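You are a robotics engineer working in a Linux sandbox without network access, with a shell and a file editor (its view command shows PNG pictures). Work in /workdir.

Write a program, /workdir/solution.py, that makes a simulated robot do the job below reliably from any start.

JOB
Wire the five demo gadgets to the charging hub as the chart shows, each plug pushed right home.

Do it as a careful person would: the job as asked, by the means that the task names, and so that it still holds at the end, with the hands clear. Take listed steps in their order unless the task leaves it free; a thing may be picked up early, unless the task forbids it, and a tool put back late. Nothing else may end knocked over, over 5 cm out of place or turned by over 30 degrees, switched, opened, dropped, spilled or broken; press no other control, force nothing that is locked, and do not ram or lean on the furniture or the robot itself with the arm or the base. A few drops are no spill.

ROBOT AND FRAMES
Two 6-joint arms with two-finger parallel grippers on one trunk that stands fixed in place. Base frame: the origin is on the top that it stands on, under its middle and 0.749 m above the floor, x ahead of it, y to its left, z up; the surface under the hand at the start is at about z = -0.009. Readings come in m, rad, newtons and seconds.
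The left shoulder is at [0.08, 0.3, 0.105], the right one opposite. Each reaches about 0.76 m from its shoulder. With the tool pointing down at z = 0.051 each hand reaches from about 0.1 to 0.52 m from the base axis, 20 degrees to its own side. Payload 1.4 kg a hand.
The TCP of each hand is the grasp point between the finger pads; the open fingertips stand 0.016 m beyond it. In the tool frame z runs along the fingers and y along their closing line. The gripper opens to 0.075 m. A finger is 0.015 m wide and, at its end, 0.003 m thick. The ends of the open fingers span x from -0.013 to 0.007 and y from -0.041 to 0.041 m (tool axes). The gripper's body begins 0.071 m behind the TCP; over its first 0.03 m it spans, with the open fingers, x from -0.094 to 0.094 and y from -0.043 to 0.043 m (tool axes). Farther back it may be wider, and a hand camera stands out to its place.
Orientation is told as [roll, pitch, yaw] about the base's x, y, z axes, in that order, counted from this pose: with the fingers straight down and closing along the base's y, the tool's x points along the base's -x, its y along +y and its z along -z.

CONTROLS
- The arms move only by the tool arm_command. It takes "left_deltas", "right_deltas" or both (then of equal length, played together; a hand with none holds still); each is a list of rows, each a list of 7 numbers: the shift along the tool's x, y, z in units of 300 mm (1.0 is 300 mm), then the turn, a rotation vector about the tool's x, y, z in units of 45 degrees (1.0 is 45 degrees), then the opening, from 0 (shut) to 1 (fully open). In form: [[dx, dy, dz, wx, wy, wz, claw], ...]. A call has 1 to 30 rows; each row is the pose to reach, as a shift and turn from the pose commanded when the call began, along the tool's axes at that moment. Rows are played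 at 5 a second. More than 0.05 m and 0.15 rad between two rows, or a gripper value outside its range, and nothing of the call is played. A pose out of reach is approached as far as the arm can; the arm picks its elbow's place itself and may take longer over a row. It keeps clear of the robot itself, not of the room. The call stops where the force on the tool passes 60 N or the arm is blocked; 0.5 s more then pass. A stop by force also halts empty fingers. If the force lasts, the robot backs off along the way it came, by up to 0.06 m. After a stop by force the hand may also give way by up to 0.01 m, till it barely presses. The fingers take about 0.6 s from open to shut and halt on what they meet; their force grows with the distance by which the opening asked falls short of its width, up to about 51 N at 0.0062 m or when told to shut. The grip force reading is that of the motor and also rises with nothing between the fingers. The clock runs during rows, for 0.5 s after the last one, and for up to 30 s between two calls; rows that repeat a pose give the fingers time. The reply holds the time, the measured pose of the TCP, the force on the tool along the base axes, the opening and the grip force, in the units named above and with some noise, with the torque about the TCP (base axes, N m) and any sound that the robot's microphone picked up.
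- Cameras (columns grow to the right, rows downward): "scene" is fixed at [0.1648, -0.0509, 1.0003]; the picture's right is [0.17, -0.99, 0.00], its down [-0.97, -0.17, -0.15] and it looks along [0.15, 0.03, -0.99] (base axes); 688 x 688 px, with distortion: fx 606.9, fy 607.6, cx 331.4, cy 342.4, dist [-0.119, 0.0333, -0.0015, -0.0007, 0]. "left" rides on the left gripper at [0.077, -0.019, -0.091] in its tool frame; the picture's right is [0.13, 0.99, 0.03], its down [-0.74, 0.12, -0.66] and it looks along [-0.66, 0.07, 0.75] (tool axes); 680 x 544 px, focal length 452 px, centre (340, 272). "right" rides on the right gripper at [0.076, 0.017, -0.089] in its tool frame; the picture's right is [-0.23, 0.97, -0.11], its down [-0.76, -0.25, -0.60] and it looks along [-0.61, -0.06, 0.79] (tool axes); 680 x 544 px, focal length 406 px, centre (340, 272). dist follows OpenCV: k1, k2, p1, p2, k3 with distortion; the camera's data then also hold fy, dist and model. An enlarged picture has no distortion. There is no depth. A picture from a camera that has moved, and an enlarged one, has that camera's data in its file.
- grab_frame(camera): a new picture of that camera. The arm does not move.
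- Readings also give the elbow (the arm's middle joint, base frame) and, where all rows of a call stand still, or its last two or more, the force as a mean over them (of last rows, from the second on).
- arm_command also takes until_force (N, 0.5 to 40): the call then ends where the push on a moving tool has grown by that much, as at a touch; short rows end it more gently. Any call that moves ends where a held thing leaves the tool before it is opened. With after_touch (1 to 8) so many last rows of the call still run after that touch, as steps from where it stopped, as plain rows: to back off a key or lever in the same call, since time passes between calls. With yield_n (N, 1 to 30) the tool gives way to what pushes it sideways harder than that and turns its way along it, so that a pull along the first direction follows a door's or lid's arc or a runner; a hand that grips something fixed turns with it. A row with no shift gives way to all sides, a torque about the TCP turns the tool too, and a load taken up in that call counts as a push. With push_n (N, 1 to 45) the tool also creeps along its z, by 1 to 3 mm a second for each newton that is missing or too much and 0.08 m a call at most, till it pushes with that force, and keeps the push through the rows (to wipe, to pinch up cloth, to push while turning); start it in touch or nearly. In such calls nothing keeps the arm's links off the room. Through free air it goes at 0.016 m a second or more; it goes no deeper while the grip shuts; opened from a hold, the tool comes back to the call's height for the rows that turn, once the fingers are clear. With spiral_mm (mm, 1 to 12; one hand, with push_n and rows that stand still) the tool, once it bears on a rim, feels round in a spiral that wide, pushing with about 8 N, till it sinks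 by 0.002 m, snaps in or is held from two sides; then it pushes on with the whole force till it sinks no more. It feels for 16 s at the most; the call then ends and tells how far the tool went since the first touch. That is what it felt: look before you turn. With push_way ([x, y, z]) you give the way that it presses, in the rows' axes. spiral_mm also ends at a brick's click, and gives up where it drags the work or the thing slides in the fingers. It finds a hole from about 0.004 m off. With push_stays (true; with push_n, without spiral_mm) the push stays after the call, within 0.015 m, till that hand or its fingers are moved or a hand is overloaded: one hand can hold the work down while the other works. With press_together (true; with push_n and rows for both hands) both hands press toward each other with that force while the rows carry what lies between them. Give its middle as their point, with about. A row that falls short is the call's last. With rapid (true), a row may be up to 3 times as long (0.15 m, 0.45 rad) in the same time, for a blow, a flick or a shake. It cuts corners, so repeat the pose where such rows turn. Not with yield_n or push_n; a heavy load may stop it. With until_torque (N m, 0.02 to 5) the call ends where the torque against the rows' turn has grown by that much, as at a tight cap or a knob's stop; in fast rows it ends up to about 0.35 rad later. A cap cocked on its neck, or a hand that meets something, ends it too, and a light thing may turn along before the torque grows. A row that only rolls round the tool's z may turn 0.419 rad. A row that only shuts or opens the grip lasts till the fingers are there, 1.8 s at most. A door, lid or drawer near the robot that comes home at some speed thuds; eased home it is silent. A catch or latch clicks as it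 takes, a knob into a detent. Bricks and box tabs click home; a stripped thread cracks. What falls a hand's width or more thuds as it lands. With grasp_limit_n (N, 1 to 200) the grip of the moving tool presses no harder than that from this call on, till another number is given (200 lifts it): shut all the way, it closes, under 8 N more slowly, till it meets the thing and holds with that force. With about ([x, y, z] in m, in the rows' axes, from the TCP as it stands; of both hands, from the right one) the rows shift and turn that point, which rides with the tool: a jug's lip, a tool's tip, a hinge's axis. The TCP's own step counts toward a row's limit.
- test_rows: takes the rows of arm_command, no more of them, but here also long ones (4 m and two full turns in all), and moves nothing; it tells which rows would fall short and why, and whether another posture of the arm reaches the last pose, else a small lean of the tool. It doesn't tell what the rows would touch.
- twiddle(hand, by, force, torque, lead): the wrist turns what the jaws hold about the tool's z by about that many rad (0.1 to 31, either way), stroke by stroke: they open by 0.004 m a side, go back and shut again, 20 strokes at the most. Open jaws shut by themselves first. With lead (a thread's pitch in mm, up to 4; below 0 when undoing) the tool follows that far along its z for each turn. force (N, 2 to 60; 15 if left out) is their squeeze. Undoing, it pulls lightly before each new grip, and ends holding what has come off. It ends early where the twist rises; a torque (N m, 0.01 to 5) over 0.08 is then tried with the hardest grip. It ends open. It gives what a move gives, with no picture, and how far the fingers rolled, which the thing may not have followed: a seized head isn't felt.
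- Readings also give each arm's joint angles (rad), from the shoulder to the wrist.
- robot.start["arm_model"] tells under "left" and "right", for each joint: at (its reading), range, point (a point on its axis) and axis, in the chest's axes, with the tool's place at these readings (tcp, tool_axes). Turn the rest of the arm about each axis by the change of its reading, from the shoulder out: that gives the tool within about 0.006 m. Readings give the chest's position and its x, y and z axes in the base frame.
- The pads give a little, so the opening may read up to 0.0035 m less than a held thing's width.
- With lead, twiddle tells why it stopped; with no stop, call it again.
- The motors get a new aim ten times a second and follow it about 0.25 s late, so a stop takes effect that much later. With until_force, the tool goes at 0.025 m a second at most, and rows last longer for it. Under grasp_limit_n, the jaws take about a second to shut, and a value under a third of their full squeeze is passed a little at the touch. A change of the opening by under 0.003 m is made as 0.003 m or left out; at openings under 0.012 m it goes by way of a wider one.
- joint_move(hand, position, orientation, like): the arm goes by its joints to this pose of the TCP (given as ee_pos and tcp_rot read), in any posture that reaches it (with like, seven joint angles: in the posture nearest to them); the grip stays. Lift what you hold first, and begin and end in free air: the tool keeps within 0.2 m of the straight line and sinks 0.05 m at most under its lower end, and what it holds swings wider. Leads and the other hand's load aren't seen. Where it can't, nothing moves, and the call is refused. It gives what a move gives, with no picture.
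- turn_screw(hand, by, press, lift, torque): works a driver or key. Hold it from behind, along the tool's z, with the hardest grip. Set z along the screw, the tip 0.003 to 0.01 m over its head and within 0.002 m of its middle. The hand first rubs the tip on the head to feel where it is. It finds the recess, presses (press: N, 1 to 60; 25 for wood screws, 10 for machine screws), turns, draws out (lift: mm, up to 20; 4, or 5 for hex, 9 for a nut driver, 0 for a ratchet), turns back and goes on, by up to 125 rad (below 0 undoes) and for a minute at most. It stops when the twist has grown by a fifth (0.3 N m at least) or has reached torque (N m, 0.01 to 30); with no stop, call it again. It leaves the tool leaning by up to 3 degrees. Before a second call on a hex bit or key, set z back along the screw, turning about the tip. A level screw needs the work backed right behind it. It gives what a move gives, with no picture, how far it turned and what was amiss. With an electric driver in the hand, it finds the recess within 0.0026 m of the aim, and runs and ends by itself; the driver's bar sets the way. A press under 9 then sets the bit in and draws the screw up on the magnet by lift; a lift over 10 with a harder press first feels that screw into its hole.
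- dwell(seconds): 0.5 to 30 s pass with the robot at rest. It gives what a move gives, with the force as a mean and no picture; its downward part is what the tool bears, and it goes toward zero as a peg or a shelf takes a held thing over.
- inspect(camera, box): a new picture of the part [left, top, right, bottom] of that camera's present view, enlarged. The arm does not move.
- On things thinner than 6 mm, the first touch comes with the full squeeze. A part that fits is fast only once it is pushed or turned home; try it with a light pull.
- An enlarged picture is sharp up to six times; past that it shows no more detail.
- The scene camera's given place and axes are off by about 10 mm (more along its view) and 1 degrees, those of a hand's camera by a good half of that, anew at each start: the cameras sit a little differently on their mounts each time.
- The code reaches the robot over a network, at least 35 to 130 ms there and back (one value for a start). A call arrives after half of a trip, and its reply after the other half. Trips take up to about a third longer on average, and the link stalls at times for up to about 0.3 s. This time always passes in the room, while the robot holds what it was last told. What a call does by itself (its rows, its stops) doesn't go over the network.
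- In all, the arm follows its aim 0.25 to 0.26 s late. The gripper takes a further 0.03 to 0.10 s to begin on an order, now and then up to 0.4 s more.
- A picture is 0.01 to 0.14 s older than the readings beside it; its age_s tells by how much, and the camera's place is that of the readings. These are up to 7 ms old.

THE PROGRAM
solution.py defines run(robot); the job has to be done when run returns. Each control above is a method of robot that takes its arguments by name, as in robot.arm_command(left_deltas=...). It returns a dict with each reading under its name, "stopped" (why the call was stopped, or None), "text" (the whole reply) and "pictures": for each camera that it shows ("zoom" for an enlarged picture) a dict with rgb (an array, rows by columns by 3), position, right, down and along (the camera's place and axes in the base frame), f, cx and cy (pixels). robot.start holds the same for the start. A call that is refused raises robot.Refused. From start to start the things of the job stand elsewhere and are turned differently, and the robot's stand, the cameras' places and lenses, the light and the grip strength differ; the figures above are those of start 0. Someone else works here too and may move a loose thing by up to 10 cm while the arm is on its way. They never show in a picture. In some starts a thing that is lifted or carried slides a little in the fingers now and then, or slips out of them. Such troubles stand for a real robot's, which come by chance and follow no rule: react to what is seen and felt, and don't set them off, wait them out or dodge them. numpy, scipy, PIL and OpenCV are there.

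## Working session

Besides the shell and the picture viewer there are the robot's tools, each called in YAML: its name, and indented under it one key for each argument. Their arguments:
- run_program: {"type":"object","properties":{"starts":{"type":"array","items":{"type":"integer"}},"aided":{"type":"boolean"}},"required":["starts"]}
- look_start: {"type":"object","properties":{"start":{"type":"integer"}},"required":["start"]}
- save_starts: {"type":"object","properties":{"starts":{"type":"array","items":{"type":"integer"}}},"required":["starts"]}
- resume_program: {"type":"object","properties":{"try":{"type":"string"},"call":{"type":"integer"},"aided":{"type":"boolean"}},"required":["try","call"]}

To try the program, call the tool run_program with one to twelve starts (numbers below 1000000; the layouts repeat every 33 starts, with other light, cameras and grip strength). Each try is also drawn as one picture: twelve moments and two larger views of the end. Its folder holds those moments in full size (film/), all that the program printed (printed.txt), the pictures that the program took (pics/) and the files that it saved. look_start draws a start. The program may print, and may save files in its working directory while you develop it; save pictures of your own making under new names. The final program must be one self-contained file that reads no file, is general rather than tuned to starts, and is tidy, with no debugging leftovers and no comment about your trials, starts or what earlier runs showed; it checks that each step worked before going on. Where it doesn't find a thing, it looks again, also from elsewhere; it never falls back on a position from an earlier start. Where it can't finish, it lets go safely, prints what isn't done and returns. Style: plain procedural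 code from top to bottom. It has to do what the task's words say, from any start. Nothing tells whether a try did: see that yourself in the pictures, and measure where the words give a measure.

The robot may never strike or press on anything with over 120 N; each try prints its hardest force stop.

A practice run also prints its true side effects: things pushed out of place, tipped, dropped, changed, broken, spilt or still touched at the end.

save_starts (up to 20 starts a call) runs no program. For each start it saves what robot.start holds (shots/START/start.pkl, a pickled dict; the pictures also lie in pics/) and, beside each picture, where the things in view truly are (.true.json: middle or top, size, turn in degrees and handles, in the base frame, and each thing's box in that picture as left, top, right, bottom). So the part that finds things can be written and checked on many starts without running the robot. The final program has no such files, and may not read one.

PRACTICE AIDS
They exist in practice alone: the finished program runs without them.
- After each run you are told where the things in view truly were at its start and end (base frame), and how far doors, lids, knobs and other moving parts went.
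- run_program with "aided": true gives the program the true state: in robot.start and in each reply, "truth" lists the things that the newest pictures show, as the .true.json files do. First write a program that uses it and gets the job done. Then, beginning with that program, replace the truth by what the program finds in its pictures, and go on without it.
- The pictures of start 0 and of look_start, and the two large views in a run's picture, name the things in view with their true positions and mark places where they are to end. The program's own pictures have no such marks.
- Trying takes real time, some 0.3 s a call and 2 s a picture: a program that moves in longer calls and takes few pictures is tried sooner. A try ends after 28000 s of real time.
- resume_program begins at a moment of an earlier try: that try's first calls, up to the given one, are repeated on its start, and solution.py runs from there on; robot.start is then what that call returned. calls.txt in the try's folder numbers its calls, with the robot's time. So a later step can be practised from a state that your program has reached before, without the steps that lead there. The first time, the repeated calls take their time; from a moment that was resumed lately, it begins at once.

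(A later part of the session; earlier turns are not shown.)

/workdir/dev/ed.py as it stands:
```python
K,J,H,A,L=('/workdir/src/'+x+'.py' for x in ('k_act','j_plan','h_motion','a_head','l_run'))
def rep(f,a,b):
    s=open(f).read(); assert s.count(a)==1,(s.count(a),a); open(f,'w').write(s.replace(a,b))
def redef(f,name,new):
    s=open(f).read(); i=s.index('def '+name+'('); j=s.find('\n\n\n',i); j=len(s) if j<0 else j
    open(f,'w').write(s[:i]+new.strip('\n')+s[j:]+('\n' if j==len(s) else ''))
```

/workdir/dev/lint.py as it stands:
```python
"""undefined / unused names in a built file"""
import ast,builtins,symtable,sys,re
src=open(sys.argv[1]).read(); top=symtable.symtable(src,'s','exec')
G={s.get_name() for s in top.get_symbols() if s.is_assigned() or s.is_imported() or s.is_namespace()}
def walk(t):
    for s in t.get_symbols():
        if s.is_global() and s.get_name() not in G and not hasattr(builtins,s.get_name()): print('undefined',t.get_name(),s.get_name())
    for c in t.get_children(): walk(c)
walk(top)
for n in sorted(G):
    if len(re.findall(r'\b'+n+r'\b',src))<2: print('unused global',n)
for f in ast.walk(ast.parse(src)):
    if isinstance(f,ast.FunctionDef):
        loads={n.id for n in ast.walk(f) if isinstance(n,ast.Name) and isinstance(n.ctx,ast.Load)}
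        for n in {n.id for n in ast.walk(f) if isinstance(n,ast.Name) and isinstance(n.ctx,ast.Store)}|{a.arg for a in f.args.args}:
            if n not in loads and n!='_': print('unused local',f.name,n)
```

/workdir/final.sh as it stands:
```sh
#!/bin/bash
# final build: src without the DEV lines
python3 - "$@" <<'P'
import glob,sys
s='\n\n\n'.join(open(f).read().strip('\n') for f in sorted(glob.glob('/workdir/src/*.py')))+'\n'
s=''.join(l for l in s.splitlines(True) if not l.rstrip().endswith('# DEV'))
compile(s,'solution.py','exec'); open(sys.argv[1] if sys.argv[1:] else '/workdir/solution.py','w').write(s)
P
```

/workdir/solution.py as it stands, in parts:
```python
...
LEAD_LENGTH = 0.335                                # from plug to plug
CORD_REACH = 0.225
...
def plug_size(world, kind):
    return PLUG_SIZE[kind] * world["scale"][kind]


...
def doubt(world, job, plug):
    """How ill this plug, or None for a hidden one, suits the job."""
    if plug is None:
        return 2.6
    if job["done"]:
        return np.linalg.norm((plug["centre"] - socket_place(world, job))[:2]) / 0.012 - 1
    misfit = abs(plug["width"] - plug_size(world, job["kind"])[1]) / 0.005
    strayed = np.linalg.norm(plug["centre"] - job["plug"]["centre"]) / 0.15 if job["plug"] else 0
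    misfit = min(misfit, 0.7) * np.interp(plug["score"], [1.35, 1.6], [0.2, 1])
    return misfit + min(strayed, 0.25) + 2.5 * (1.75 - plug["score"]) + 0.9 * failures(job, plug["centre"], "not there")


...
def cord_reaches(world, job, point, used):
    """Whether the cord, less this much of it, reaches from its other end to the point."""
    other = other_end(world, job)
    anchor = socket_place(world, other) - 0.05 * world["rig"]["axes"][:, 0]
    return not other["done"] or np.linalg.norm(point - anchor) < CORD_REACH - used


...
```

```bash
cd /workdir && python3 - <<'P'
exec(open('dev/ed.py').read())
rep(J,'''    misfit = abs(plug["width"] - plug_size(world, job["kind"])[1]) / 0.005
''','''    if not cord_reaches(world, job, plug["centre"], CORD_REACH - LEAD_LENGTH):
        return np.inf
    misfit = abs(plug["width"] - plug_size(world, job["kind"])[1]) / 0.005
''')
P
./final.sh && python3 dev/lint.py solution.py; grep -n "DEV\|dump(\|traceback\|ALL_AGAIN\|truth" solution.py; mkdir -p dev/snap/068 && cp src/*.py dev/snap/068/ && cp solution.py dev/snap/068/solution_final.txt; sed -n 1,40p dev/mock.py; diff <(cat dev/snap/063/solution_final.txt) solution.py
```

```text
"""Smoke test of solution.py's control flow with a fake robot and faked perception results."""
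import pickle,os,sys,random,numpy as np
os.makedirs('/tmp/mock',exist_ok=True); os.chdir('/tmp/mock'); os.system('rm -f /tmp/mock/*')
G={'__name__':'x'}; exec(compile(open('/workdir/solution.py').read(),'/workdir/solution.py','exec'),G)
G['dump']=lambda *a:None
random.seed(int(sys.argv[1]) if len(sys.argv)>1 else 0)
D=pickle.load(open('/workdir/runs/017_start0/D.pkl','rb')); S=D['start']
Rot=G['Rotation']
class Robot:
    start=S
    class Refused(Exception): pass
    def __init__(s):
        s.A={n:G['make_arm'](s,n) for n in('left','right')}; s.t=0; s.w=0.0141
    def reply(s,text=''):
        r=dict(S,t=s.t,text=text,stopped=None)
        for n,a in s.A.items():
            r[n+'_ee_pos']=a['p'].tolist(); r[n+'_tcp_rot']=Rot.from_matrix(a['R']@G['FINGERS_DOWN']).as_euler('xyz').tolist(); r[n+'_gripper_width']=a['gap']
        return r
    def arm_command(s,**k):
        for n,a in s.A.items():
            rows=k.get(n+'_deltas')
            if rows is None: continue
            assert 1<=len(rows)<=30
            x=np.vstack([np.zeros(7),rows]); assert (x[:,6]>=0).all() and (x[:,6]<=1).all()
            assert np.linalg.norm(np.diff(x[:,:3],axis=0),axis=1).max()*0.3<0.05
            W=Rot.from_rotvec(x[:,3:6]*np.pi/4); assert (W[:-1].inv()*W[1:]).magnitude().max()<0.15
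            a['p'],a['R']=a['p']+a['R']@x[-1,:3]*0.3,a['R']@W[-1].as_matrix(); a['gap']=x[-1,6]*0.075 or s.w; s.t+=0.5+0.2*len(rows)
        return s.reply('heard: snap' if random.random()<0.15 else 'heard: pop' if random.random()<0.005 else '')
    def test_rows(s,**k):
        (n,rows),=k.items(); assert 1<=len(rows)<=30
        return {'text':n[:-7]+' hand would fall short' if random.random()<0.05 else 'ok'}
    def dwell(s,**k): return s.reply()
    def cam(s,c): return S['pictures']['scene'] if c=='scene' else G['moved'](s.A[c]['camera'],(s.A[c]['p'],s.A[c]['R']))
    def grab_frame(s,camera): return {'text':'','pictures':{camera:s.cam(camera)}}
    def inspect(s,camera,box): return {'text':'','pictures':{'zoom':D['chart'] if camera=='scene' else s.cam(camera)}}
R=Robot()
def fake(name,f,real=2):
    o=G[name]; n=[0]
    def g(*a,**k):
        n[0]+=1
55a56
> FIRM_PUSH = (25, 25, 25, 6, 2, 0)                                       # N
56a58
> SEAT_PLAY = 1.1 * MM                               # a plug that has come out farther is pushed back
1184,1185c1186,1187
<             jobs.append({"name": f"the {end} end of lead {row + 1}", "lead": row, "kind": kind,
<                          "socket": socket, "plug": None, "done": False, "turns": 0, "misses": []})
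---
>             jobs.append({"name": f"the {end} end of lead {row + 1}", "lead": row, "kind": kind, "socket": socket,
>                          "plug": None, "done": False, "turns": 0, "misses": [], "drawn": 0, "pushes": 0})
1283a1286,1287
>     if not cord_reaches(world, job, plug["centre"], CORD_REACH - LEAD_LENGTH):
>         return np.inf
1321a1326,1339
> def drawn_out(world, job, tiles):
>     """How far a plug has come out since it was first seen in its socket.
> 
>     At the hub a cord may cover one end of its body, so there a shift has to match both ends better.
>     """
>     area = patch(socket_place(world, job), world["rig"]["heading"], np.arange(-80, 40, 0.2), np.arange(-60, 61))
>     mask = colour_masks(mosaic(tiles, area), [world["hues"][job["lead"]]], 0.23)[0].round()
>     if job["seat"] is None:
>         job["seat"] = mask[220:450, 48:73]
>     shifts = np.arange(50, -1, -1)
>     misfit = cv2.matchTemplate(mask[170:450, 44:77], job["seat"], cv2.TM_SQDIFF).min(1)
>     return shifts[np.argmin(misfit + (6 if job["kind"] == "large" else 0.2) * shifts)] * 0.2 * MM
> 
> 
1331a1350,1352
>         if job["done"]:
>             job["drawn"] = drawn_out(world, job, tiles)
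>             job["done"] = bool(job["drawn"] < PLUG_SIZE[job["kind"]][4] / 2)
1554c1575,1576
<     above = [layer for lead, layer in enumerate(world["layers"]) if lies_under(world, job, lead)]
---
>     above = [layer for lead, layer in enumerate(world["layers"])
>              if lies_under(world, job, lead) or lead in finished_leads(world)]
1563c1585,1588
<             cost += 2 * sum(read_map(layer, np.linspace(spot[0], end[0], 100)).max() > 0.5 for layer in above)
---
>             # The nearer to the sockets, the higher the cords hang, and the more surely the hand would hook them.
>             way = np.linspace(spot[0], end[0], 100)
>             risk = np.interp(in_rig(world, way)[:, 0], [-0.11, -0.07], [2, 5])
>             cost += sum(np.max(risk * (read_map(layer, way).ravel() > 0.5)) for layer in above)
1970,1972d1994
<     if outcome == "home":
<         # A plug snaps fast just short of its seat; one firmer push takes it the rest of the way.
<         push(*[(min(force or PUSHES[2], PUSHES[2]), 0, 0)] * 4, (6, 0, 0), (2, 0, 0))
2000a2023,2043
> def seat_firmly(world, arm, job):
>     """Push the held plug to the bottom of its socket, as it may have snapped fast just short of that."""
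>     rest, inward = arm["aim"], world["rig"]["axes"][:, 0]
>     play(arm, through([rest] + [wound_up(arm, rest, FINGERTIP, force * inward) for force in FIRM_PUSH]))
>     job.update(done=True, hold=(arm, arm["p"], arm["R"]), seat=None)
> 
> 
> def seat_again(world, job):
>     """Take a plug that its cord has drawn out a little, just where the hand let go of it, and push it back."""
>     (arm, p, R), width = job["hold"], plug_size(world, job["kind"])[1]
>     grasp = p - max(job["drawn"], 0.002) * world["rig"]["axes"][:, 0], R
>     job["pushes"] += 1
>     if travel(world, arm, (grasp[0] - 0.05 * R[:, 2], R), width + 1.5 * FINGER_PLAY):
>         close_in(arm, grasp, arm["opening"])
>         lower(arm, grasp, -0.0025)
>         pinch(arm, width)
>         if arm["gap"] + PAD_GIVE > width - 0.0015:
>             seat_firmly(world, arm, job)
>         let_go(arm)
> 
> 
2056c2099
<         job["done"] = True
---
>         seat_firmly(world, arm, job)
2098a2142,2145
>         loose = [job for job in world["jobs"] if job["done"] and job["drawn"] > SEAT_PLAY and job["pushes"] < 2]
>         if loose and not pending:
>             seat_again(world, loose[0])
>             continue
2128a2176,2177
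>         elif job["drawn"] > SEAT_PLAY:
>             print(f"Plugged in, but not right home: {job['name']}.")
```

```bash
cd /workdir && grep -n '"done"\] *=\|done=' solution.py; timeout 500 python3 dev/mock.py 1 2>&1 | tail -5
```

```text
1349:        job["done"] = job["done"] and seated_share(world, job, tiles) > (0.6 if popped else 0.3)
1352:            job["done"] = bool(job["drawn"] < PLUG_SIZE[job["kind"]][4] / 2)
2027:    job.update(done=True, hold=(arm, arm["p"], arm["R"]), seat=None)
```

run_program:
  starts: [95,96,97,99,100,101,102,103,105,106,107,108]

```text
start 95: the program ran to its end; ended at 799 s after 628 calls; force stops 0; side effects: none; picture: runs/068_start95/film.png
truly, at the start (base frame, m): yellow lead middle [0.332, 0.067, 0.0]; yellow large plug middle [0.319, 0.227, 0.001], turned 35.0 degrees; yellow round plug middle [0.304, -0.1, 0.002], turned 160.0 degrees; red lead middle [0.159, -0.137, -0.001]; red large plug middle [0.098, 0.019, 0.001], turned -2.0 degrees; red small plug middle [0.242, -0.286, 0.001], turned -157.0 degrees; green lead middle [0.335, -0.081, -0.001]; green large plug middle [0.329, 0.09, 0.001], turned 0.0 degrees; green round plug middle [0.342, -0.255, 0.002], turned -179.0 degrees; blue lead middle [0.232, -0.05, -0.001]; blue large plug middle [0.177, 0.11, 0.001], turned 27.0 degrees; blue small plug middle [0.282, -0.209, 0.001], turned -161.0 degrees; purple lead middle [0.231, 0.098, 0.0]; purple large plug middle [0.202, 0.263, 0.001], turned 15.0 degrees; purple small plug middle [0.18, -0.049, 0.001], turned 127.0 degrees; front cover middle [0.309, -0.468, 0.006], turned -112.0 degrees
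truly, at the end (base frame, m): yellow lead middle [0.327, 0.024, 0.026]; yellow large plug middle [0.359, 0.059, 0.016], turned -88.0 degrees; yellow round plug middle [0.418, 0.079, 0.063], turned -88.0 degrees; red lead middle [0.308, 0.111, 0.038]; red large plug middle [0.36, 0.017, 0.016], turned -89.0 degrees; red small plug middle [0.416, 0.183, 0.063], turned -89.0 degrees; green lead middle [0.321, -0.077, 0.015]; green large plug middle [0.36, -0.026, 0.016], turned -89.0 degrees; green round plug middle [0.423, -0.129, 0.064], turned -88.0 degrees; blue lead middle [0.309, -0.038, 0.024]; blue large plug middle [0.362, -0.069, 0.016], turned -89.0 degrees; blue small plug middle [0.421, -0.025, 0.062], turned -88.0 degrees; purple lead middle [0.312, -0.189, 0.026]; purple large plug middle [0.362, -0.112, 0.017], turned -89.0 degrees; purple small plug middle [0.426, -0.233, 0.062], turned -87.0 degrees; chassis middle [0.27, -0.562, 0.007], turned -129.0 degrees

start 96: the program ran to its end; ended at 1027 s after 802 calls; force stops 0; side effects: none; picture: runs/068_start96/film.png
truly, at the start (base frame, m): yellow lead middle [0.387, 0.084, -0.004]; yellow large plug middle [0.428, 0.249, -0.002], turned -12.0 degrees; yellow round plug middle [0.365, -0.088, -0.001], turned 171.0 degrees; red lead middle [0.1, -0.077, -0.004]; red large plug middle [0.144, 0.074, -0.002], turned -46.0 degrees; red small plug middle [0.161, -0.218, -0.002], turned -124.0 degrees; green lead middle [0.263, -0.019, -0.004]; green large plug middle [0.344, 0.127, -0.002], turned -37.0 degrees; green round plug middle [0.246, -0.184, -0.001], turned -166.0 degrees; blue lead middle [0.297, -0.124, -0.004]; blue large plug middle [0.339, 0.041,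 -0.002], turned -14.0 degrees; blue small plug middle [0.268, -0.292, -0.002], turned 170.0 degrees; purple lead middle [0.234, 0.03, -0.004]; purple large plug middle [0.253, 0.194, -0.002], turned 8.0 degrees; purple small plug middle [0.159, -0.12, -0.002], turned 148.0 degrees; camera module middle [0.334, -0.437, 0.008], turned -101.0 degrees
truly, at the end (base frame, m): yellow lead middle [0.349, 0.063, 0.016]; yellow large plug middle [0.399, 0.067, 0.012], turned -102.0 degrees; yellow round plug middle [0.46, 0.078, 0.06], turned -100.0 degrees; red lead middle [0.362, 0.136, 0.029]; red large plug middle [0.391, 0.027, 0.013], turned -102.0 degrees; red small plug middle [0.48, 0.18, 0.06], turned -100.0 degrees; green lead middle [0.332, -0.056, 0.012]; green large plug middle [0.384, -0.013, 0.012], turned -101.0 degrees; green round plug middle [0.421, -0.127, 0.061], turned -100.0 degrees; blue lead middle [0.325, -0.049, 0.033]; blue large plug middle [0.376, -0.054, 0.012], turned -101.0 degrees; blue small plug middle [0.441, -0.024, 0.059], turned -100.0 degrees; purple lead middle [0.302, -0.16, 0.022]; purple large plug middle [0.368, -0.094, 0.013], turned -101.0 degrees; purple small plug middle [0.403, -0.229, 0.059], turned -101.0 degrees; chassis middle [0.197, -0.56, 0.004], turned -99.0 degrees

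start 97: the program ran to its end; ended at 950 s after 731 calls; force stops 0; side effects: none; picture: runs/068_start97/film.png
truly, at the start (base frame, m): yellow lead middle [0.319, 0.211, -0.006]; yellow large plug middle [0.275, 0.372, -0.004], turned 2.0 degrees; yellow round plug middle [0.318, 0.042, -0.002], turned 163.0 degrees; red lead middle [0.172, 0.045, -0.006]; red large plug middle [0.195, 0.208, -0.004], turned -14.0 degrees; red small plug middle [0.233, -0.092, -0.004], turned -127.0 degrees; green lead middle [0.355, 0.089, -0.005]; green large plug middle [0.381, 0.249, -0.004], turned 0.0 degrees; green round plug middle [0.321, -0.077, -0.002], turned 167.0 degrees; blue lead middle [0.281, -0.069, -0.006]; blue large plug middle [0.301, 0.087, -0.004], turned -30.0 degrees; blue small plug middle [0.357, -0.21, -0.004], turned -143.0 degrees; purple lead middle [0.204, 0.157, -0.006]; purple large plug middle [0.204, 0.326, -0.004], turned 4.0 degrees; purple small plug middle [0.215, -0.006, -0.004], turned -156.0 degrees; camera module middle [0.388, -0.364, 0.007], turned -92.0 degrees
truly, at the end (base frame, m): yellow lead middle [0.322, 0.155, 0.021]; yellow large plug middle [0.379, 0.147, 0.011], turned -92.0 degrees; yellow round plug middle [0.439, 0.164, 0.06], turned -93.0 degrees; red lead middle [0.332, 0.203, 0.037]; red large plug middle [0.378, 0.105, 0.011], turned -93.0 degrees; red small plug middle [0.445, 0.267, 0.059], turned -92.0 degrees; green lead middle [0.333, 0.003, 0.011]; green large plug middle [0.376, 0.063, 0.011], turned -93.0 degrees; green round plug middle [0.431, -0.044, 0.059], turned -92.0 degrees; blue lead middle [0.323, 0.018, 0.031]; blue large plug middle [0.374, 0.02, 0.011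], turned -93.0 degrees; blue small plug middle [0.436, 0.059, 0.058], turned -92.0 degrees; purple lead middle [0.316, -0.1, 0.02]; purple large plug middle [0.371, -0.022, 0.011], turned -93.0 degrees; purple small plug middle [0.426, -0.149, 0.058], turned -89.0 degrees; chassis middle [0.251, -0.483, 0.003], turned -80.0 degrees

start 99: the program ran to its end; ended at 1084 s after 854 calls; force stops 0; side effects: none; picture: runs/068_start99/film.png
truly, at the start (base frame, m): yellow lead middle [0.34, 0.027, -0.004]; yellow large plug middle [0.343, 0.195, -0.005], turned 17.0 degrees; yellow round plug middle [0.333, -0.144, -0.003], turned 177.0 degrees; red lead middle [0.177, 0.004, -0.007]; red large plug middle [0.11, 0.142, -0.005], turned 54.0 degrees; red small plug middle [0.19, -0.162, -0.005], turned -169.0 degrees; green lead middle [0.374, -0.079, -0.007]; green large plug middle [0.354, 0.091, -0.005], turned 7.0 degrees; green round plug middle [0.394, -0.25, -0.003], turned -173.0 degrees; blue lead middle [0.278, -0.005, -0.006]; blue large plug middle [0.289, 0.163, -0.005], turned -5.0 degrees; blue small plug middle [0.317, -0.164, -0.005], turned -150.0 degrees; purple lead middle [0.265, 0.081, -0.007]; purple large plug middle [0.327, 0.238, -0.005], turned -19.0 degrees; purple small plug middle [0.198, -0.074, -0.005], turned 155.0 degrees; camera module middle [0.477, -0.416, 0.006], turned -80.0 degrees
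truly, at the end (base frame, m): yellow lead middle [0.303, 0.063, 0.026]; yellow large plug middle [0.357, 0.078, 0.009], turned -81.0 degrees; yellow round plug middle [0.411, 0.109, 0.057], turned -79.0 degrees; red lead middle [0.302, 0.131, 0.018]; red large plug middle [0.364, 0.037, 0.01], turned -80.0 degrees; red small plug middle [0.392, 0.212, 0.056], turned -79.0 degrees; green lead middle [0.369, -0.112, 0.018]; green large plug middle [0.372, -0.003, 0.01], turned -80.0 degrees; green round plug middle [0.448, -0.096, 0.057], turned -78.0 degrees; blue lead middle [0.341, -0.066, 0.027]; blue large plug middle [0.379, -0.043, 0.009], turned -81.0 degrees; blue small plug middle [0.429, 0.007, 0.057], turned -78.0 degrees; purple lead middle [0.371, -0.183, 0.014]; purple large plug middle [0.386, -0.084, 0.01], turned -80.0 degrees; purple small plug middle [0.467, -0.197, 0.057], turned -80.0 degrees; front cover middle [0.349, -0.452, 0.001], turned -104.0 degrees

start 100: the program ran to its end; ended at 895 s after 690 calls; force stops 0; side effects: none; picture: runs/068_start100/film.png
truly, at the start (base frame, m): yellow lead middle [0.32, 0.073, -0.006]; yellow large plug middle [0.384, 0.231, -0.004], turned -22.0 degrees; yellow round plug middle [0.254, -0.088, -0.002], turned 158.0 degrees; red lead middle [0.192, -0.076, -0.005]; red large plug middle [0.178, 0.085, -0.004], turned 22.0 degrees; red small plug middle [0.247, -0.211, -0.004], turned -122.0 degrees; green lead middle [0.347, -0.04, -0.005]; green large plug middle [0.364, 0.123, -0.004], turned 4.0 degrees; green round plug middle [0.348, -0.208, -0.002], turned 164.0 degrees; blue lead middle [0.227, -0.002, -0.006]; blue large plug middle [0.199, 0.166,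 -0.004], turned 9.0 degrees; blue small plug middle [0.254, -0.171, -0.004], turned -171.0 degrees; purple lead middle [0.202, -0.004, -0.004]; purple large plug middle [0.274, 0.146, -0.004], turned -45.0 degrees; purple small plug middle [0.137, -0.156, -0.003], turned 136.0 degrees; loudspeaker middle [0.31, -0.454, 0.006], turned -100.0 degrees
truly, at the end (base frame, m): yellow lead middle [0.342, 0.078, 0.022]; yellow large plug middle [0.378, 0.109, 0.01], turned -99.0 degrees; yellow round plug middle [0.438, 0.122, 0.059], turned -100.0 degrees; red lead middle [0.34, 0.177, 0.027]; red large plug middle [0.371, 0.069, 0.011], turned -100.0 degrees; red small plug middle [0.453, 0.224, 0.059], turned -99.0 degrees; green lead middle [0.302, -0.038, 0.013]; green large plug middle [0.364, 0.029, 0.011], turned -99.0 degrees; green round plug middle [0.403, -0.083, 0.059], turned -100.0 degrees; blue lead middle [0.324, -0.034, 0.021]; blue large plug middle [0.357, -0.011, 0.01], turned -99.0 degrees; blue small plug middle [0.421, 0.018, 0.058], turned -96.0 degrees; purple lead middle [0.306, -0.089, 0.02]; purple large plug middle [0.35, -0.051, 0.01], turned -101.0 degrees; purple small plug middle [0.386, -0.187, 0.058], turned -96.0 degrees; chassis middle [0.166, -0.496, 0.003], turned -96.0 degrees

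start 101: the program ran to its end; ended at 1712 s after 1699 calls; force stops 0; side effects: none; picture: runs/068_start101/film.png
truly, at the start (base frame, m): yellow lead middle [0.332, -0.039, -0.003]; yellow large plug middle [0.356, 0.095, -0.003], turned 28.0 degrees; yellow round plug middle [0.236, -0.157, -0.002], turned 171.0 degrees; red lead middle [0.146, -0.093, -0.005]; red large plug middle [0.136, 0.061, -0.003], turned 28.0 degrees; red small plug middle [0.172, -0.226, -0.003], turned -112.0 degrees; green lead middle [0.315, -0.104, -0.003]; green large plug middle [0.339, 0.013, -0.003], turned 24.0 degrees; green round plug middle [0.29, -0.25, -0.002], turned -171.0 degrees; blue lead middle [0.349, -0.196, -0.005]; blue large plug middle [0.27, -0.052, -0.003], turned 35.0 degrees; blue small plug middle [0.37, -0.36, -0.003], turned 180.0 degrees; purple lead middle [0.192, -0.02, -0.003]; purple large plug middle [0.292, 0.112, -0.003], turned -42.0 degrees; purple small plug middle [0.17, -0.175, -0.003], turned -165.0 degrees; wiring chart middle [0.62, -0.149, 0.206], turned -97.0 degrees
truly, at the end (base frame, m): yellow lead middle [0.335, -0.033, 0.024]; yellow large plug middle [0.378, -0.043, 0.011], turned -96.0 degrees; yellow round plug middle [0.441, -0.027, 0.058], turned -109.0 degrees; red lead middle [0.346, 0.028, 0.02]; red large plug middle [0.374, -0.083, 0.011], turned -96.0 degrees; red small plug middle [0.448, 0.077, 0.059], turned -95.0 degrees; green lead middle [0.348, -0.162, 0.016]; green large plug middle [0.37, -0.125, 0.011], turned -95.0 degrees; green round plug middle [0.422, -0.234, 0.058], turned -95.0 degrees; blue lead middle [0.343, -0.171, 0.03]; blue large plug middle [0.366,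 -0.165, 0.011], turned -95.0 degrees; blue small plug middle [0.429, -0.13, 0.058], turned -95.0 degrees; purple lead middle [0.302, -0.278, 0.022]; purple large plug middle [0.363, -0.206, 0.012], turned -95.0 degrees; purple small plug middle [0.409, -0.337, 0.058], turned -94.0 degrees; front cover middle [0.26, -0.56, 0.002], turned -96.0 degrees

start 102: the program ran to its end; ended at 1028 s after 772 calls; force stops 0; side effects: none; picture: runs/068_start102/film.png
truly, at the start (base frame, m): yellow lead middle [0.304, 0.149, -0.003]; yellow large plug middle [0.362, 0.309, -0.003], turned -13.0 degrees; yellow round plug middle [0.267, -0.011, -0.001], turned -170.0 degrees; red lead middle [0.127, -0.075, -0.005]; red large plug middle [0.134, 0.094, -0.003], turned -3.0 degrees; red small plug middle [0.11, -0.243, -0.003], turned 166.0 degrees; green lead middle [0.289, -0.074, -0.005]; green large plug middle [0.314, 0.096, -0.003], turned -12.0 degrees; green round plug middle [0.28, -0.245, -0.002], turned 178.0 degrees; blue lead middle [0.315, 0.065, -0.005]; blue large plug middle [0.275, 0.215, -0.002], turned 51.0 degrees; blue small plug middle [0.29, -0.101, -0.003], turned 174.0 degrees; purple lead middle [0.161, 0.011, -0.005]; purple large plug middle [0.156, 0.183, -0.003], turned 2.0 degrees; purple small plug middle [0.166, -0.159, -0.003], turned -179.0 degrees; camera module middle [0.306, -0.405, 0.008], turned -95.0 degrees
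truly, at the end (base frame, m): yellow lead middle [0.273, 0.11, 0.03]; yellow large plug middle [0.322, 0.109, 0.013], turned -96.0 degrees; yellow round plug middle [0.387, 0.119, 0.059], turned -95.0 degrees; red lead middle [0.278, 0.164, 0.031]; red large plug middle [0.318, 0.066, 0.013], turned -96.0 degrees; red small plug middle [0.395, 0.223, 0.06], turned -95.0 degrees; green lead middle [0.262, -0.038, 0.014]; green large plug middle [0.314, 0.022, 0.013], turned -95.0 degrees; green round plug middle [0.368, -0.088, 0.059], turned -95.0 degrees; blue lead middle [0.261, 0.014, 0.018]; blue large plug middle [0.31, -0.022, 0.013], turned -97.0 degrees; blue small plug middle [0.375, 0.015, 0.058], turned -91.0 degrees; purple lead middle [0.247, -0.136, 0.022]; purple large plug middle [0.306, -0.066, 0.013], turned -95.0 degrees; purple small plug middle [0.356, -0.191, 0.059], turned -95.0 degrees; chassis middle [0.158, -0.524, 0.004], turned -108.0 degrees

start 103: the program ran to its end; ended at 1064 s after 831 calls; force stops 0; side effects: none; picture: runs/068_start103/film.png
truly, at the start (base frame, m): yellow lead middle [0.371, 0.097, -0.003]; yellow large plug middle [0.392, 0.266, -0.001], turned -7.0 degrees; yellow round plug middle [0.349, -0.075, 0.001], turned 172.0 degrees; red lead middle [0.241, -0.108, -0.003]; red large plug middle [0.263, 0.031, -0.001], turned 50.0 degrees; red small plug middle [0.127, -0.229, -0.001], turned 127.0 degrees; green lead middle [0.314, -0.002, 0.001]; green large plug middle [0.334, 0.141, 0.0], turned 29.0 degrees; green round plug middle [0.297, -0.159, 0.001], turned -150.0 degrees; blue lead middle [0.284, -0.078, -0.002]; blue large plug middle [0.366, 0.071, 0.002], turned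 -35.0 degrees; blue small plug middle [0.201, -0.227, -0.001], turned 150.0 degrees; purple lead middle [0.158, 0.104, -0.003]; purple large plug middle [0.275, 0.203, -0.001], turned -66.0 degrees; purple small plug middle [0.176, -0.023, -0.001], turned -133.0 degrees; camera module middle [0.318, -0.426, 0.01], turned -101.0 degrees
truly, at the end (base frame, m): yellow lead middle [0.33, 0.087, 0.023]; yellow large plug middle [0.388, 0.076, 0.013], turned -102.0 degrees; yellow round plug middle [0.449, 0.087, 0.062], turned -101.0 degrees; red lead middle [0.349, 0.137, 0.031]; red large plug middle [0.38, 0.037, 0.014], turned -103.0 degrees; red small plug middle [0.47, 0.189, 0.061], turned -100.0 degrees; green lead middle [0.328, -0.037, 0.015]; green large plug middle [0.372, -0.004, 0.013], turned -100.0 degrees; green round plug middle [0.409, -0.117, 0.062], turned -100.0 degrees; blue lead middle [0.319, -0.039, 0.025]; blue large plug middle [0.364, -0.043, 0.013], turned -103.0 degrees; blue small plug middle [0.429, -0.015, 0.061], turned -100.0 degrees; purple lead middle [0.289, -0.152, 0.024]; purple large plug middle [0.356, -0.084, 0.014], turned -100.0 degrees; purple small plug middle [0.389, -0.219, 0.061], turned -100.0 degrees; chassis middle [0.162, -0.518, 0.006], turned -93.0 degrees

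start 105: the program ran to its end; ended at 928 s after 734 calls; force stops 0; side effects: none; picture: runs/068_start105/film.png
truly, at the start (base frame, m): yellow lead middle [0.25, 0.138, -0.002]; yellow large plug middle [0.335, 0.273, 0.0], turned -55.0 degrees; yellow round plug middle [0.265, -0.02, 0.001], turned -152.0 degrees; red lead middle [0.177, 0.055, 0.001]; red large plug middle [0.225, 0.201, 0.0], turned 11.0 degrees; red small plug middle [0.088, -0.081, 0.0], turned 175.0 degrees; green lead middle [0.35, -0.069, -0.001]; green large plug middle [0.294, 0.077, 0.0], turned 47.0 degrees; green round plug middle [0.328, -0.234, 0.001], turned 167.0 degrees; blue lead middle [0.355, 0.048, -0.002]; blue large plug middle [0.419, 0.205, 0.0], turned -11.0 degrees; blue small plug middle [0.314, -0.114, 0.0], turned 176.0 degrees; purple lead middle [0.194, -0.016, -0.001]; purple large plug middle [0.266, 0.122, 0.0], turned -58.0 degrees; purple small plug middle [0.215, -0.175, 0.0], turned -164.0 degrees; camera module middle [0.325, -0.418, 0.01], turned -100.0 degrees
truly, at the end (base frame, m): yellow lead middle [0.339, 0.083, 0.021]; yellow large plug middle [0.386, 0.088, 0.015], turned -101.0 degrees; yellow round plug middle [0.45, 0.097, 0.061], turned -55.0 degrees; red lead middle [0.363, 0.159, 0.022]; red large plug middle [0.378, 0.047, 0.014], turned -101.0 degrees; red small plug middle [0.466, 0.2, 0.062], turned -99.0 degrees; green lead middle [0.311, -0.053, 0.02]; green large plug middle [0.371, 0.006, 0.015], turned -101.0 degrees; green round plug middle [0.414, -0.107, 0.061], turned -100.0 degrees; blue lead middle [0.312, -0.026, 0.032]; blue large plug middle [0.364, -0.035, 0.014], turned -101.0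 degrees; blue small plug middle [0.429, -0.005, 0.062], turned -99.0 degrees; purple lead middle [0.291, -0.146, 0.027]; purple large plug middle [0.356, -0.075, 0.015], turned -100.0 degrees; purple small plug middle [0.392, -0.209, 0.061], turned -100.0 degrees; chassis middle [0.181, -0.507, 0.006], turned -82.0 degrees

start 106: the program ran to its end; ended at 1177 s after 932 calls; force stops 0; side effects: none; picture: runs/068_start106/film.png
truly, at the start (base frame, m): yellow lead middle [0.388, 0.108, -0.002]; yellow large plug middle [0.385, 0.247, -0.002], turned 64.0 degrees; yellow round plug middle [0.383, -0.055, 0.0], turned -164.0 degrees; red lead middle [0.162, -0.021, -0.004]; red large plug middle [0.131, 0.144, -0.002], turned 19.0 degrees; red small plug middle [0.231, -0.172, -0.002], turned -147.0 degrees; green lead middle [0.4, -0.062, -0.003]; green large plug middle [0.352, 0.102, -0.002], turned 16.0 degrees; green round plug middle [0.449, -0.229, 0.0], turned -164.0 degrees; blue lead middle [0.315, 0.024, -0.004]; blue large plug middle [0.27, 0.167, -0.002], turned 49.0 degrees; blue small plug middle [0.289, -0.139, -0.002], turned 174.0 degrees; purple lead middle [0.328, 0.005, -0.002]; purple large plug middle [0.226, 0.1, -0.002], turned 92.0 degrees; purple small plug middle [0.336, -0.155, -0.002], turned 164.0 degrees; camera module middle [0.483, -0.424, 0.009], turned -82.0 degrees
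truly, at the end (base frame, m): yellow lead middle [0.319, 0.08, 0.03]; yellow large plug middle [0.379, 0.076, 0.013], turned -82.0 degrees; yellow round plug middle [0.434, 0.104, 0.061], turned -82.0 degrees; red lead middle [0.326, 0.129, 0.024]; red large plug middle [0.385, 0.035, 0.013], turned -82.0 degrees; red small plug middle [0.421, 0.207, 0.061], turned -82.0 degrees; green lead middle [0.398, -0.049, 0.032]; green large plug middle [0.391, -0.007, 0.013], turned -82.0 degrees; green round plug middle [0.464, -0.103, 0.061], turned -79.0 degrees; blue lead middle [0.378, -0.046, 0.02]; blue large plug middle [0.397, -0.049, 0.013], turned -82.0 degrees; blue small plug middle [0.451, 0.0, 0.06], turned 101.0 degrees; purple lead middle [0.395, -0.126, 0.02]; purple large plug middle [0.403, -0.091, 0.014], turned -82.0 degrees; purple small plug middle [0.481, -0.204, 0.06], turned -82.0 degrees; front cover middle [0.364, -0.456, 0.004], turned -84.0 degrees

start 107: the program ran to its end; ended at 811 s after 637 calls; force stops 0; side effects: none; picture: runs/068_start107/film.png
truly, at the start (base frame, m): yellow lead middle [0.242, 0.006, -0.003]; yellow large plug middle [0.256, 0.161, -0.004], turned 4.0 degrees; yellow round plug middle [0.304, -0.109, -0.002], turned -119.0 degrees; red lead middle [0.129, -0.061, -0.006]; red large plug middle [0.077, 0.098, -0.004], turned 4.0 degrees; red small plug middle [0.228, -0.196, -0.004], turned -140.0 degrees; green lead middle [0.365, -0.118, -0.006]; green large plug middle [0.339, 0.044, -0.004], turned 26.0 degrees; green round plug middle [0.433, -0.268, -0.003], turned -143.0 degrees; blue lead middle [0.257, -0.12, -0.006]; blue large plug middle [0.215, 0.039, -0.003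], turned 23.0 degrees; blue small plug middle [0.314, -0.263, -0.004], turned -126.0 degrees; purple lead middle [0.165, 0.017, -0.006]; purple large plug middle [0.211, 0.162, -0.004], turned -17.0 degrees; purple small plug middle [0.231, -0.089, -0.004], turned -103.0 degrees; front cover middle [0.41, -0.451, 0.002], turned -67.0 degrees
truly, at the end (base frame, m): yellow lead middle [0.318, 0.05, 0.014]; yellow large plug middle [0.348, 0.081, 0.011], turned -77.0 degrees; yellow round plug middle [0.404, 0.116, 0.057], turned -76.0 degrees; red lead middle [0.287, 0.127, 0.028]; red large plug middle [0.358, 0.041, 0.011], turned -76.0 degrees; red small plug middle [0.376, 0.216, 0.058], turned -76.0 degrees; green lead middle [0.333, -0.059, 0.014]; green large plug middle [0.368, 0.001, 0.011], turned -78.0 degrees; green round plug middle [0.454, -0.086, 0.057], turned -76.0 degrees; blue lead middle [0.35, -0.068, 0.014]; blue large plug middle [0.378, -0.04, 0.011], turned -77.0 degrees; blue small plug middle [0.425, 0.014, 0.058], turned -75.0 degrees; purple lead middle [0.355, -0.17, 0.023]; purple large plug middle [0.388, -0.081, 0.012], turned -76.0 degrees; purple small plug middle [0.475, -0.187, 0.058], turned -76.0 degrees; chassis middle [0.402, -0.555, 0.003], turned -52.0 degrees

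start 108: the program ran to its end; ended at 1091 s after 847 calls; force stops 0; side effects: none; picture: runs/068_start108/film.png
truly, at the start (base frame, m): yellow lead middle [0.342, 0.103, 0.001]; yellow large plug middle [0.406, 0.262, 0.003], turned -22.0 degrees; yellow round plug middle [0.277, -0.056, 0.004], turned 158.0 degrees; red lead middle [0.153, -0.025, 0.001]; red large plug middle [0.193, 0.108, 0.003], turned 43.0 degrees; red small plug middle [0.141, -0.163, 0.003], turned -141.0 degrees; green lead middle [0.365, -0.013, 0.001]; green large plug middle [0.353, 0.158, 0.003], turned 4.0 degrees; green round plug middle [0.376, -0.184, 0.004], turned -176.0 degrees; blue lead middle [0.294, 0.057, 0.001]; blue large plug middle [0.277, 0.191, 0.003], turned 50.0 degrees; blue small plug middle [0.225, -0.092, 0.003], turned 159.0 degrees; purple lead middle [0.317, 0.177, 0.002]; purple large plug middle [0.267, 0.335, 0.003], turned -5.0 degrees; purple small plug middle [0.343, 0.012, 0.003], turned 174.0 degrees; camera module middle [0.349, -0.361, 0.013], turned -96.0 degrees
truly, at the end (base frame, m): yellow lead middle [0.337, 0.125, 0.024]; yellow large plug middle [0.373, 0.151, 0.018], turned -96.0 degrees; yellow round plug middle [0.439, 0.162, 0.064], turned -97.0 degrees; red lead middle [0.332, 0.213, 0.034]; red large plug middle [0.369, 0.108, 0.018], turned -97.0 degrees; red small plug middle [0.447, 0.265, 0.065], turned -95.0 degrees; green lead middle [0.308, 0.004, 0.02]; green large plug middle [0.364, 0.066, 0.018], turned -98.0 degrees; green round plug middle [0.416, -0.045, 0.064], turned -96.0 degrees; blue lead middle [0.312, 0.048, 0.041]; blue large plug middle [0.359, 0.023, 0.018], turned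 -97.0 degrees; blue small plug middle [0.424, 0.058, 0.065], turned 84.0 degrees; purple lead middle [0.296, -0.093, 0.022]; purple large plug middle [0.355, -0.02, 0.018], turned -97.0 degrees; purple small plug middle [0.402, -0.148, 0.064], turned -96.0 degrees; chassis middle [0.22, -0.472, 0.009], turned -96.0 degrees
```

```bash
cd /workdir; for d in runs/068_*; do echo "$d: $(cat $d/printed.txt | head -5 | tr '\n' '|') snaps $(grep -c snap $d/calls.txt) pops $(grep -c pop $d/calls.txt)"; done
cat > /tmp/e68.py <<'P'
import numpy as np
D={95:([359,59,16,360,17,16,360,-26,16,362,-69,16,362,-112,17],[418,79,63,416,183,63,423,-129,64,421,-25,62,426,-233,62]),
96:([399,67,12,391,27,13,384,-13,12,376,-54,12,368,-94,13],[460,78,60,480,180,60,421,-127,61,441,-24,59,403,-229,59]),
97:([379,147,11,378,105,11,376,63,11,374,20,11,371,-22,11],[439,164,60,445,267,59,431,-44,59,436,59,58,426,-149,58]),
99:([357,78,9,364,37,10,372,-3,10,379,-43,9,386,-84,10],[411,109,57,392,212,56,448,-96,57,429,7,57,467,-197,57]),
100:([378,109,10,371,69,11,364,29,11,357,-11,10,350,-51,10],[438,122,59,453,224,59,403,-83,59,421,18,58,386,-187,58]),
101:([378,-43,11,374,-83,11,370,-125,11,366,-165,11,363,-206,12],[441,-27,58,448,77,59,422,-234,58,429,-130,58,409,-337,58]),
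102:([322,109,13,318,66,13,314,22,13,310,-22,13,306,-66,13],[387,119,59,395,223,60,368,-88,59,375,15,58,356,-191,59]),
103:([388,76,13,380,37,14,372,-4,13,364,-43,13,356,-84,14],[449,87,62,470,189,61,409,-117,62,429,-15,61,389,-219,61]),
105:([386,88,15,378,47,14,371,6,15,364,-35,14,356,-75,15],[450,97,61,466,200,62,414,-107,61,429,-5,62,392,-209,61]),
106:([379,76,13,385,35,13,391,-7,13,397,-49,13,403,-91,14],[434,104,61,421,207,61,464,-103,61,451,0,60,481,-204,60]),
107:([348,81,11,358,41,11,368,1,11,378,-40,11,388,-81,12],[404,116,57,376,216,58,454,-86,57,425,14,58,475,-187,58]),
108:([373,151,18,369,108,18,364,66,18,359,23,18,355,-20,18],[439,162,64,447,265,65,416,-45,64,424,58,65,402,-148,64])}
P
sed -n '/^np.set_print/,$p' /tmp/e63.py >> /tmp/e68.py; python3 /tmp/e68.py; cat dev/t24.py | head -40
```

```text
runs/068_start100:  snaps 0 pops 0
runs/068_start101:  snaps 0 pops 0
runs/068_start102:  snaps 0 pops 0
runs/068_start103:  snaps 0 pops 0
runs/068_start105:  snaps 0 pops 0
runs/068_start106:  snaps 0 pops 0
runs/068_start107:  snaps 0 pops 0
runs/068_start108:  snaps 0 pops 0
runs/068_start95:  snaps 0 pops 0
runs/068_start96:  snaps 0 pops 0
runs/068_start97:  snaps 0 pops 0
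runs/068_start99:  snaps 0 pops 0
95 hub depth [ 0.   0.2 -0.6  0.6 -0.2] v [ 85.  43.   0. -43. -86.] | gadget depth [59.5 60.  59.5 60.  60. ] v [ 104.  208. -104.   -0. -208.]
96 hub depth [ 0.  -0.4  0.3  0.1 -0.2] v [ 82.  41.   0. -41. -82.] | gadget depth [58.1 58.9 57.7 58.3 58.9] v [ 104.  208. -105.    0. -208.]
97 hub depth [-1.  0.  0.  0. -1.] v [ 84.  42.   0. -43. -85.] | gadget depth [58.4 59.7 59.9 60.2 59.7] v [ 104.  207. -104.   -1. -209.]
99 hub depth [ 0.  -0.4  0.4  0.1 -0.3] v [ 82.  41.  -0. -41. -82.] | gadget depth [58.9 58.8 58.3 58.2 58.8] v [ 103.  208. -105.   -1. -208.]
100 hub depth [0. 0. 0. 0. 0.] v [ 81.  41.  -0. -41. -81.] | gadget depth [58.1 56.5 56.5 58.  56.5] v [ 104.  207. -104.   -2. -210.]
101 hub depth [ 0.3  0.  -0.1 -0.4  0.5] v [ 82.  42.  -1. -41. -82.] | gadget depth [61.5 58.7 62.  59.2 58.7] v [ 104.  208. -104.   -0. -208.]
102 hub depth [ 0. -0. -0.  0.  0.] v [ 88.  44.   0. -44. -88.] | gadget depth [63.6 61.8 64.1 61.4 61.8] v [ 104.  208. -104.   -1. -208.]
103 hub depth [ 0.  -0.2  0.  -0.2  0. ] v [ 81.  41.  -0. -40. -82.] | gadget depth [57.9 58.7 58.4 58.2 58.7] v [ 104.  208. -104.   -0. -208.]
105 hub depth [ 0.1 -0.4  0.   0.4 -0.3] v [ 83.  41.  -0. -42. -83.] | gadget depth [61.5 58.9 62.4 59.  58.9] v [ 103.  208. -104.   -1. -208.]
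106 hub depth [-0.1  0.1  0.   0.  -0. ] v [ 84.  43.   0. -42. -85.] | gadget depth [58.6 60.6 58.4 60.4 60.6] v [ 104.  208. -105.   -2. -208.]
107 hub depth [-0.1  0.   0.1  0.  -0.1] v [ 83.  42.   1. -42. -84.] | gadget depth [62.5 59.2 62.9 58.6 59.2] v [ 104.  207. -104.   -0. -208.]
108 hub depth [-0.2  0.5  0.  -0.4  0.3] v [ 86.  43.   0. -43. -86.] | gadget depth [64.2 61.  63.7 60.5 61. ] v [ 104.  207. -104.   -1. -208.]
"""t24.py RUN.. : how far each plug has moved since it was first seen seated (runs without dumps)"""
import sys; A=sys.argv[1:]; __name__='x'
exec(open('/workdir/dev/t21.py').read())
def seat_ends(world, job, tiles):
    along = np.arange(-80, 40, 0.2)
    area = patch(socket_place(world, job), world["rig"]["heading"], along, np.arange(-60, 61))
    mask = colour_masks(mosaic(tiles, area), [world["hues"][job["lead"]]])[0]
    body = along[(ndimage.grey_opening(mask[:, 45:76], (25, 8)).max(1) > 0.5) & (np.abs(along + 14) < 25)]
    return body[[0, -1]] if len(body) else np.full(2, np.nan)
for run in A:
    G=pics(run); rig=find_hub(G[0]); hues=lead_hues(G[0],rig,[45,0,130,220,280]); w={'rig':rig,'hues':hues}
    G=[g for g in G[1:] if len(g)>1]; out=[]
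    for k,socket in [(k,[0,(2-k)*rig['pitch'],0.019]) for k in range(5)]+[(k,[0.061,v*0.104,0.066]) for k,v in enumerate((1,2,-1,0,-2))]:
        job={'lead':k,'socket':np.array(socket),'kind':'small' if socket[0] else 'large'}
        n=len(G)
        while n>0 and seated_share(w,job,G[n-1])>0.5: n-=1
        if n==len(G): out.append('none %.2f'%seated_share(w,job,G[-1])); continue
        job['seat']=None; d=[1000*drawn_out(w,job,g) for g in G[n:]]; out.append('%.1f'%d[-1]+('(%.1f)'%max(d) if max(d)>max(d[-1],0.7) else ''))
    print(run[:4]+run[9:].ljust(3),*out,flush=True)
```

```bash
cd /workdir && timeout 570 python3 dev/t24.py $(ls runs | grep ^068_) 2>&1 | tail -40
```

```text
068_100 0.2 0.2 0.0 0.0 0.0 0.2 0.0 0.0 0.4 0.0
068_101 0.0 0.0 0.0 0.0 0.0 0.0 0.0 0.0 0.0 0.4
068_102 0.0 0.0 0.4 0.0 0.0 0.2 0.0 0.2 0.0 0.0
068_103 0.2 0.0 0.0 0.0 0.4 0.2 0.0 0.0 0.2 0.2
068_105 0.0 0.0 0.0 0.0 0.0 0.0 0.0 0.0 0.2 0.2
068_106 0.0 0.0 0.0 0.0 0.0 0.0 0.0 0.0 0.0 0.2
068_107 0.0 0.0 0.2 0.0 0.0 0.2 0.0 0.0 0.0 0.2
068_108 0.0 2.4 0.0 0.0 0.0 0.2 0.0 0.2 0.0 0.0
068_95  0.0 1.0(1.8) 0.0 0.0 0.0 0.2 0.0 0.0 0.0 0.4
068_96  0.0 0.0 0.0 0.0 0.0 0.2 0.0 0.2 0.2 0.2
068_97  0.0 0.0 0.0 0.0 0.0 0.0 0.0 0.0 0.2 0.2
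068_99  0.2 0.0 0.0(10.0) 0.2 0.0 0.2 0.0 0.6(0.8) 0.2 0.2
```

```bash
cd /workdir && ls -d runs/*start31 runs/*start64 runs/*start97; ls runs/068_start97 runs/068_start97/film; tail -5 runs/068_start97/calls.txt; cat dev/t22.py; cat dev/t21.py
```

```text
runs/017_start31
runs/021_start31
runs/024_start31
runs/025_start31
runs/026_start31
runs/027_start31
runs/028_start31
runs/029_start31
runs/031_start31
runs/032_start31
runs/049_start64
runs/068_start97
runs/068_start97:
calls.txt
film
film.png
pics
printed.txt
solution.py

runs/068_start97/film:
00_0s.png
01_43s.png
02_83s.png
03_124s.png
04_174s.png
05_245s.png
06_305s.png
07_424s.png
08_583s.png
09_721s.png
10_845s.png
11_950s.png
727 945.2 s test_rows
728 949.4 s arm_command
729 949.6 s inspect
730 949.7 s inspect
731 949.8 s inspect
"""t22.py RUN v z u0 : strip of one plug in each overhead look"""
import sys; A=sys.argv[1:]; __name__='x'
exec(open('/workdir/dev/t21.py').read())
run=A[0]; v,z,u0=map(float,A[1:4])
G=pics(run); rig=find_hub(G[0]); ims=[]
for g in G[2:]:
    area=patch(rig['origin']+UP*z/1000,rig['heading'],np.arange(u0+25,u0-55,-0.2),np.arange(v+14,v-14,-0.2)); im=mosaic(g,area)
    if im.max()==0: continue
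    im=bgr(im); im[:,0]=255; im[::25,::4]=255; cv2.putText(im,str(g[0]['n']),(3,14),0,0.5,(0,255,255),1); ims.append(im)
ims=ims[-int(A[4]) if A[4:] else 0:]
while len(ims)%10: ims.append(ims[0]*0)
cv2.imwrite('/tmp/v.png',np.vstack([np.hstack(ims[k:k+10]) for k in range(0,len(ims),10)]))
"""t21.py RUN.. : hub plugs' depth in each overhead look of a run without dumps"""
exec(open('/workdir/dev/env.py').read())
def pics(run):
    out=[]
    for f in sorted(glob.glob(f'/workdir/runs/{run}/pics/*_zoom.json'),key=lambda f:int(f.split('/')[-1].split('_')[0])):
        d={k:(np.array(v) if isinstance(v,list) else v) for k,v in json.load(open(f)).items()}
        if d['position'][2]>0.7: d['rgb']=cv2.imread(f[:-5]+'.png')[...,::-1].copy(); d['n']=int(f.split('/')[-1].split('_')[0]); out.append(d)
    groups=[]
    for d in out:
        if groups and d['n']==groups[-1][-1]['n']+1: groups[-1].append(d)
        else: groups.append([d])
    return groups
if __name__=='__main__':
  ims=[]
  for run in sys.argv[1:]:
    G=pics(run); rig=find_hub(G[0]); hues=lead_hues(G[0],rig,[45,0,130,220,280]); print(run,np.round(hues))
    for g in G[2:]:
        u=np.arange(10,-45,-0.2); row=[]
        area=patch(rig['origin']+UP*0.027,rig['heading'],u,np.arange(110,-110,-0.2)); im=mosaic(g,area)
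        if im.max()==0: continue
        M=colour_masks(im,hues)
        for k in range(5):
            c=int((110-(2-k)*rig['pitch']*1000)/0.2); w=M[k][:,c-55:c+55].sum(1)*0.2
            on=np.flatnonzero(w>10)
            row.append('%6.1f %6.1f'%(u[on[0]],u[on[-1]]) if len(on)>90 else ' '*13)
        print(g[0]['n'],' |'.join(row))
    ims.append(bgr(im))
  cv2.imwrite('/tmp/v.png',np.vstack(ims))
```

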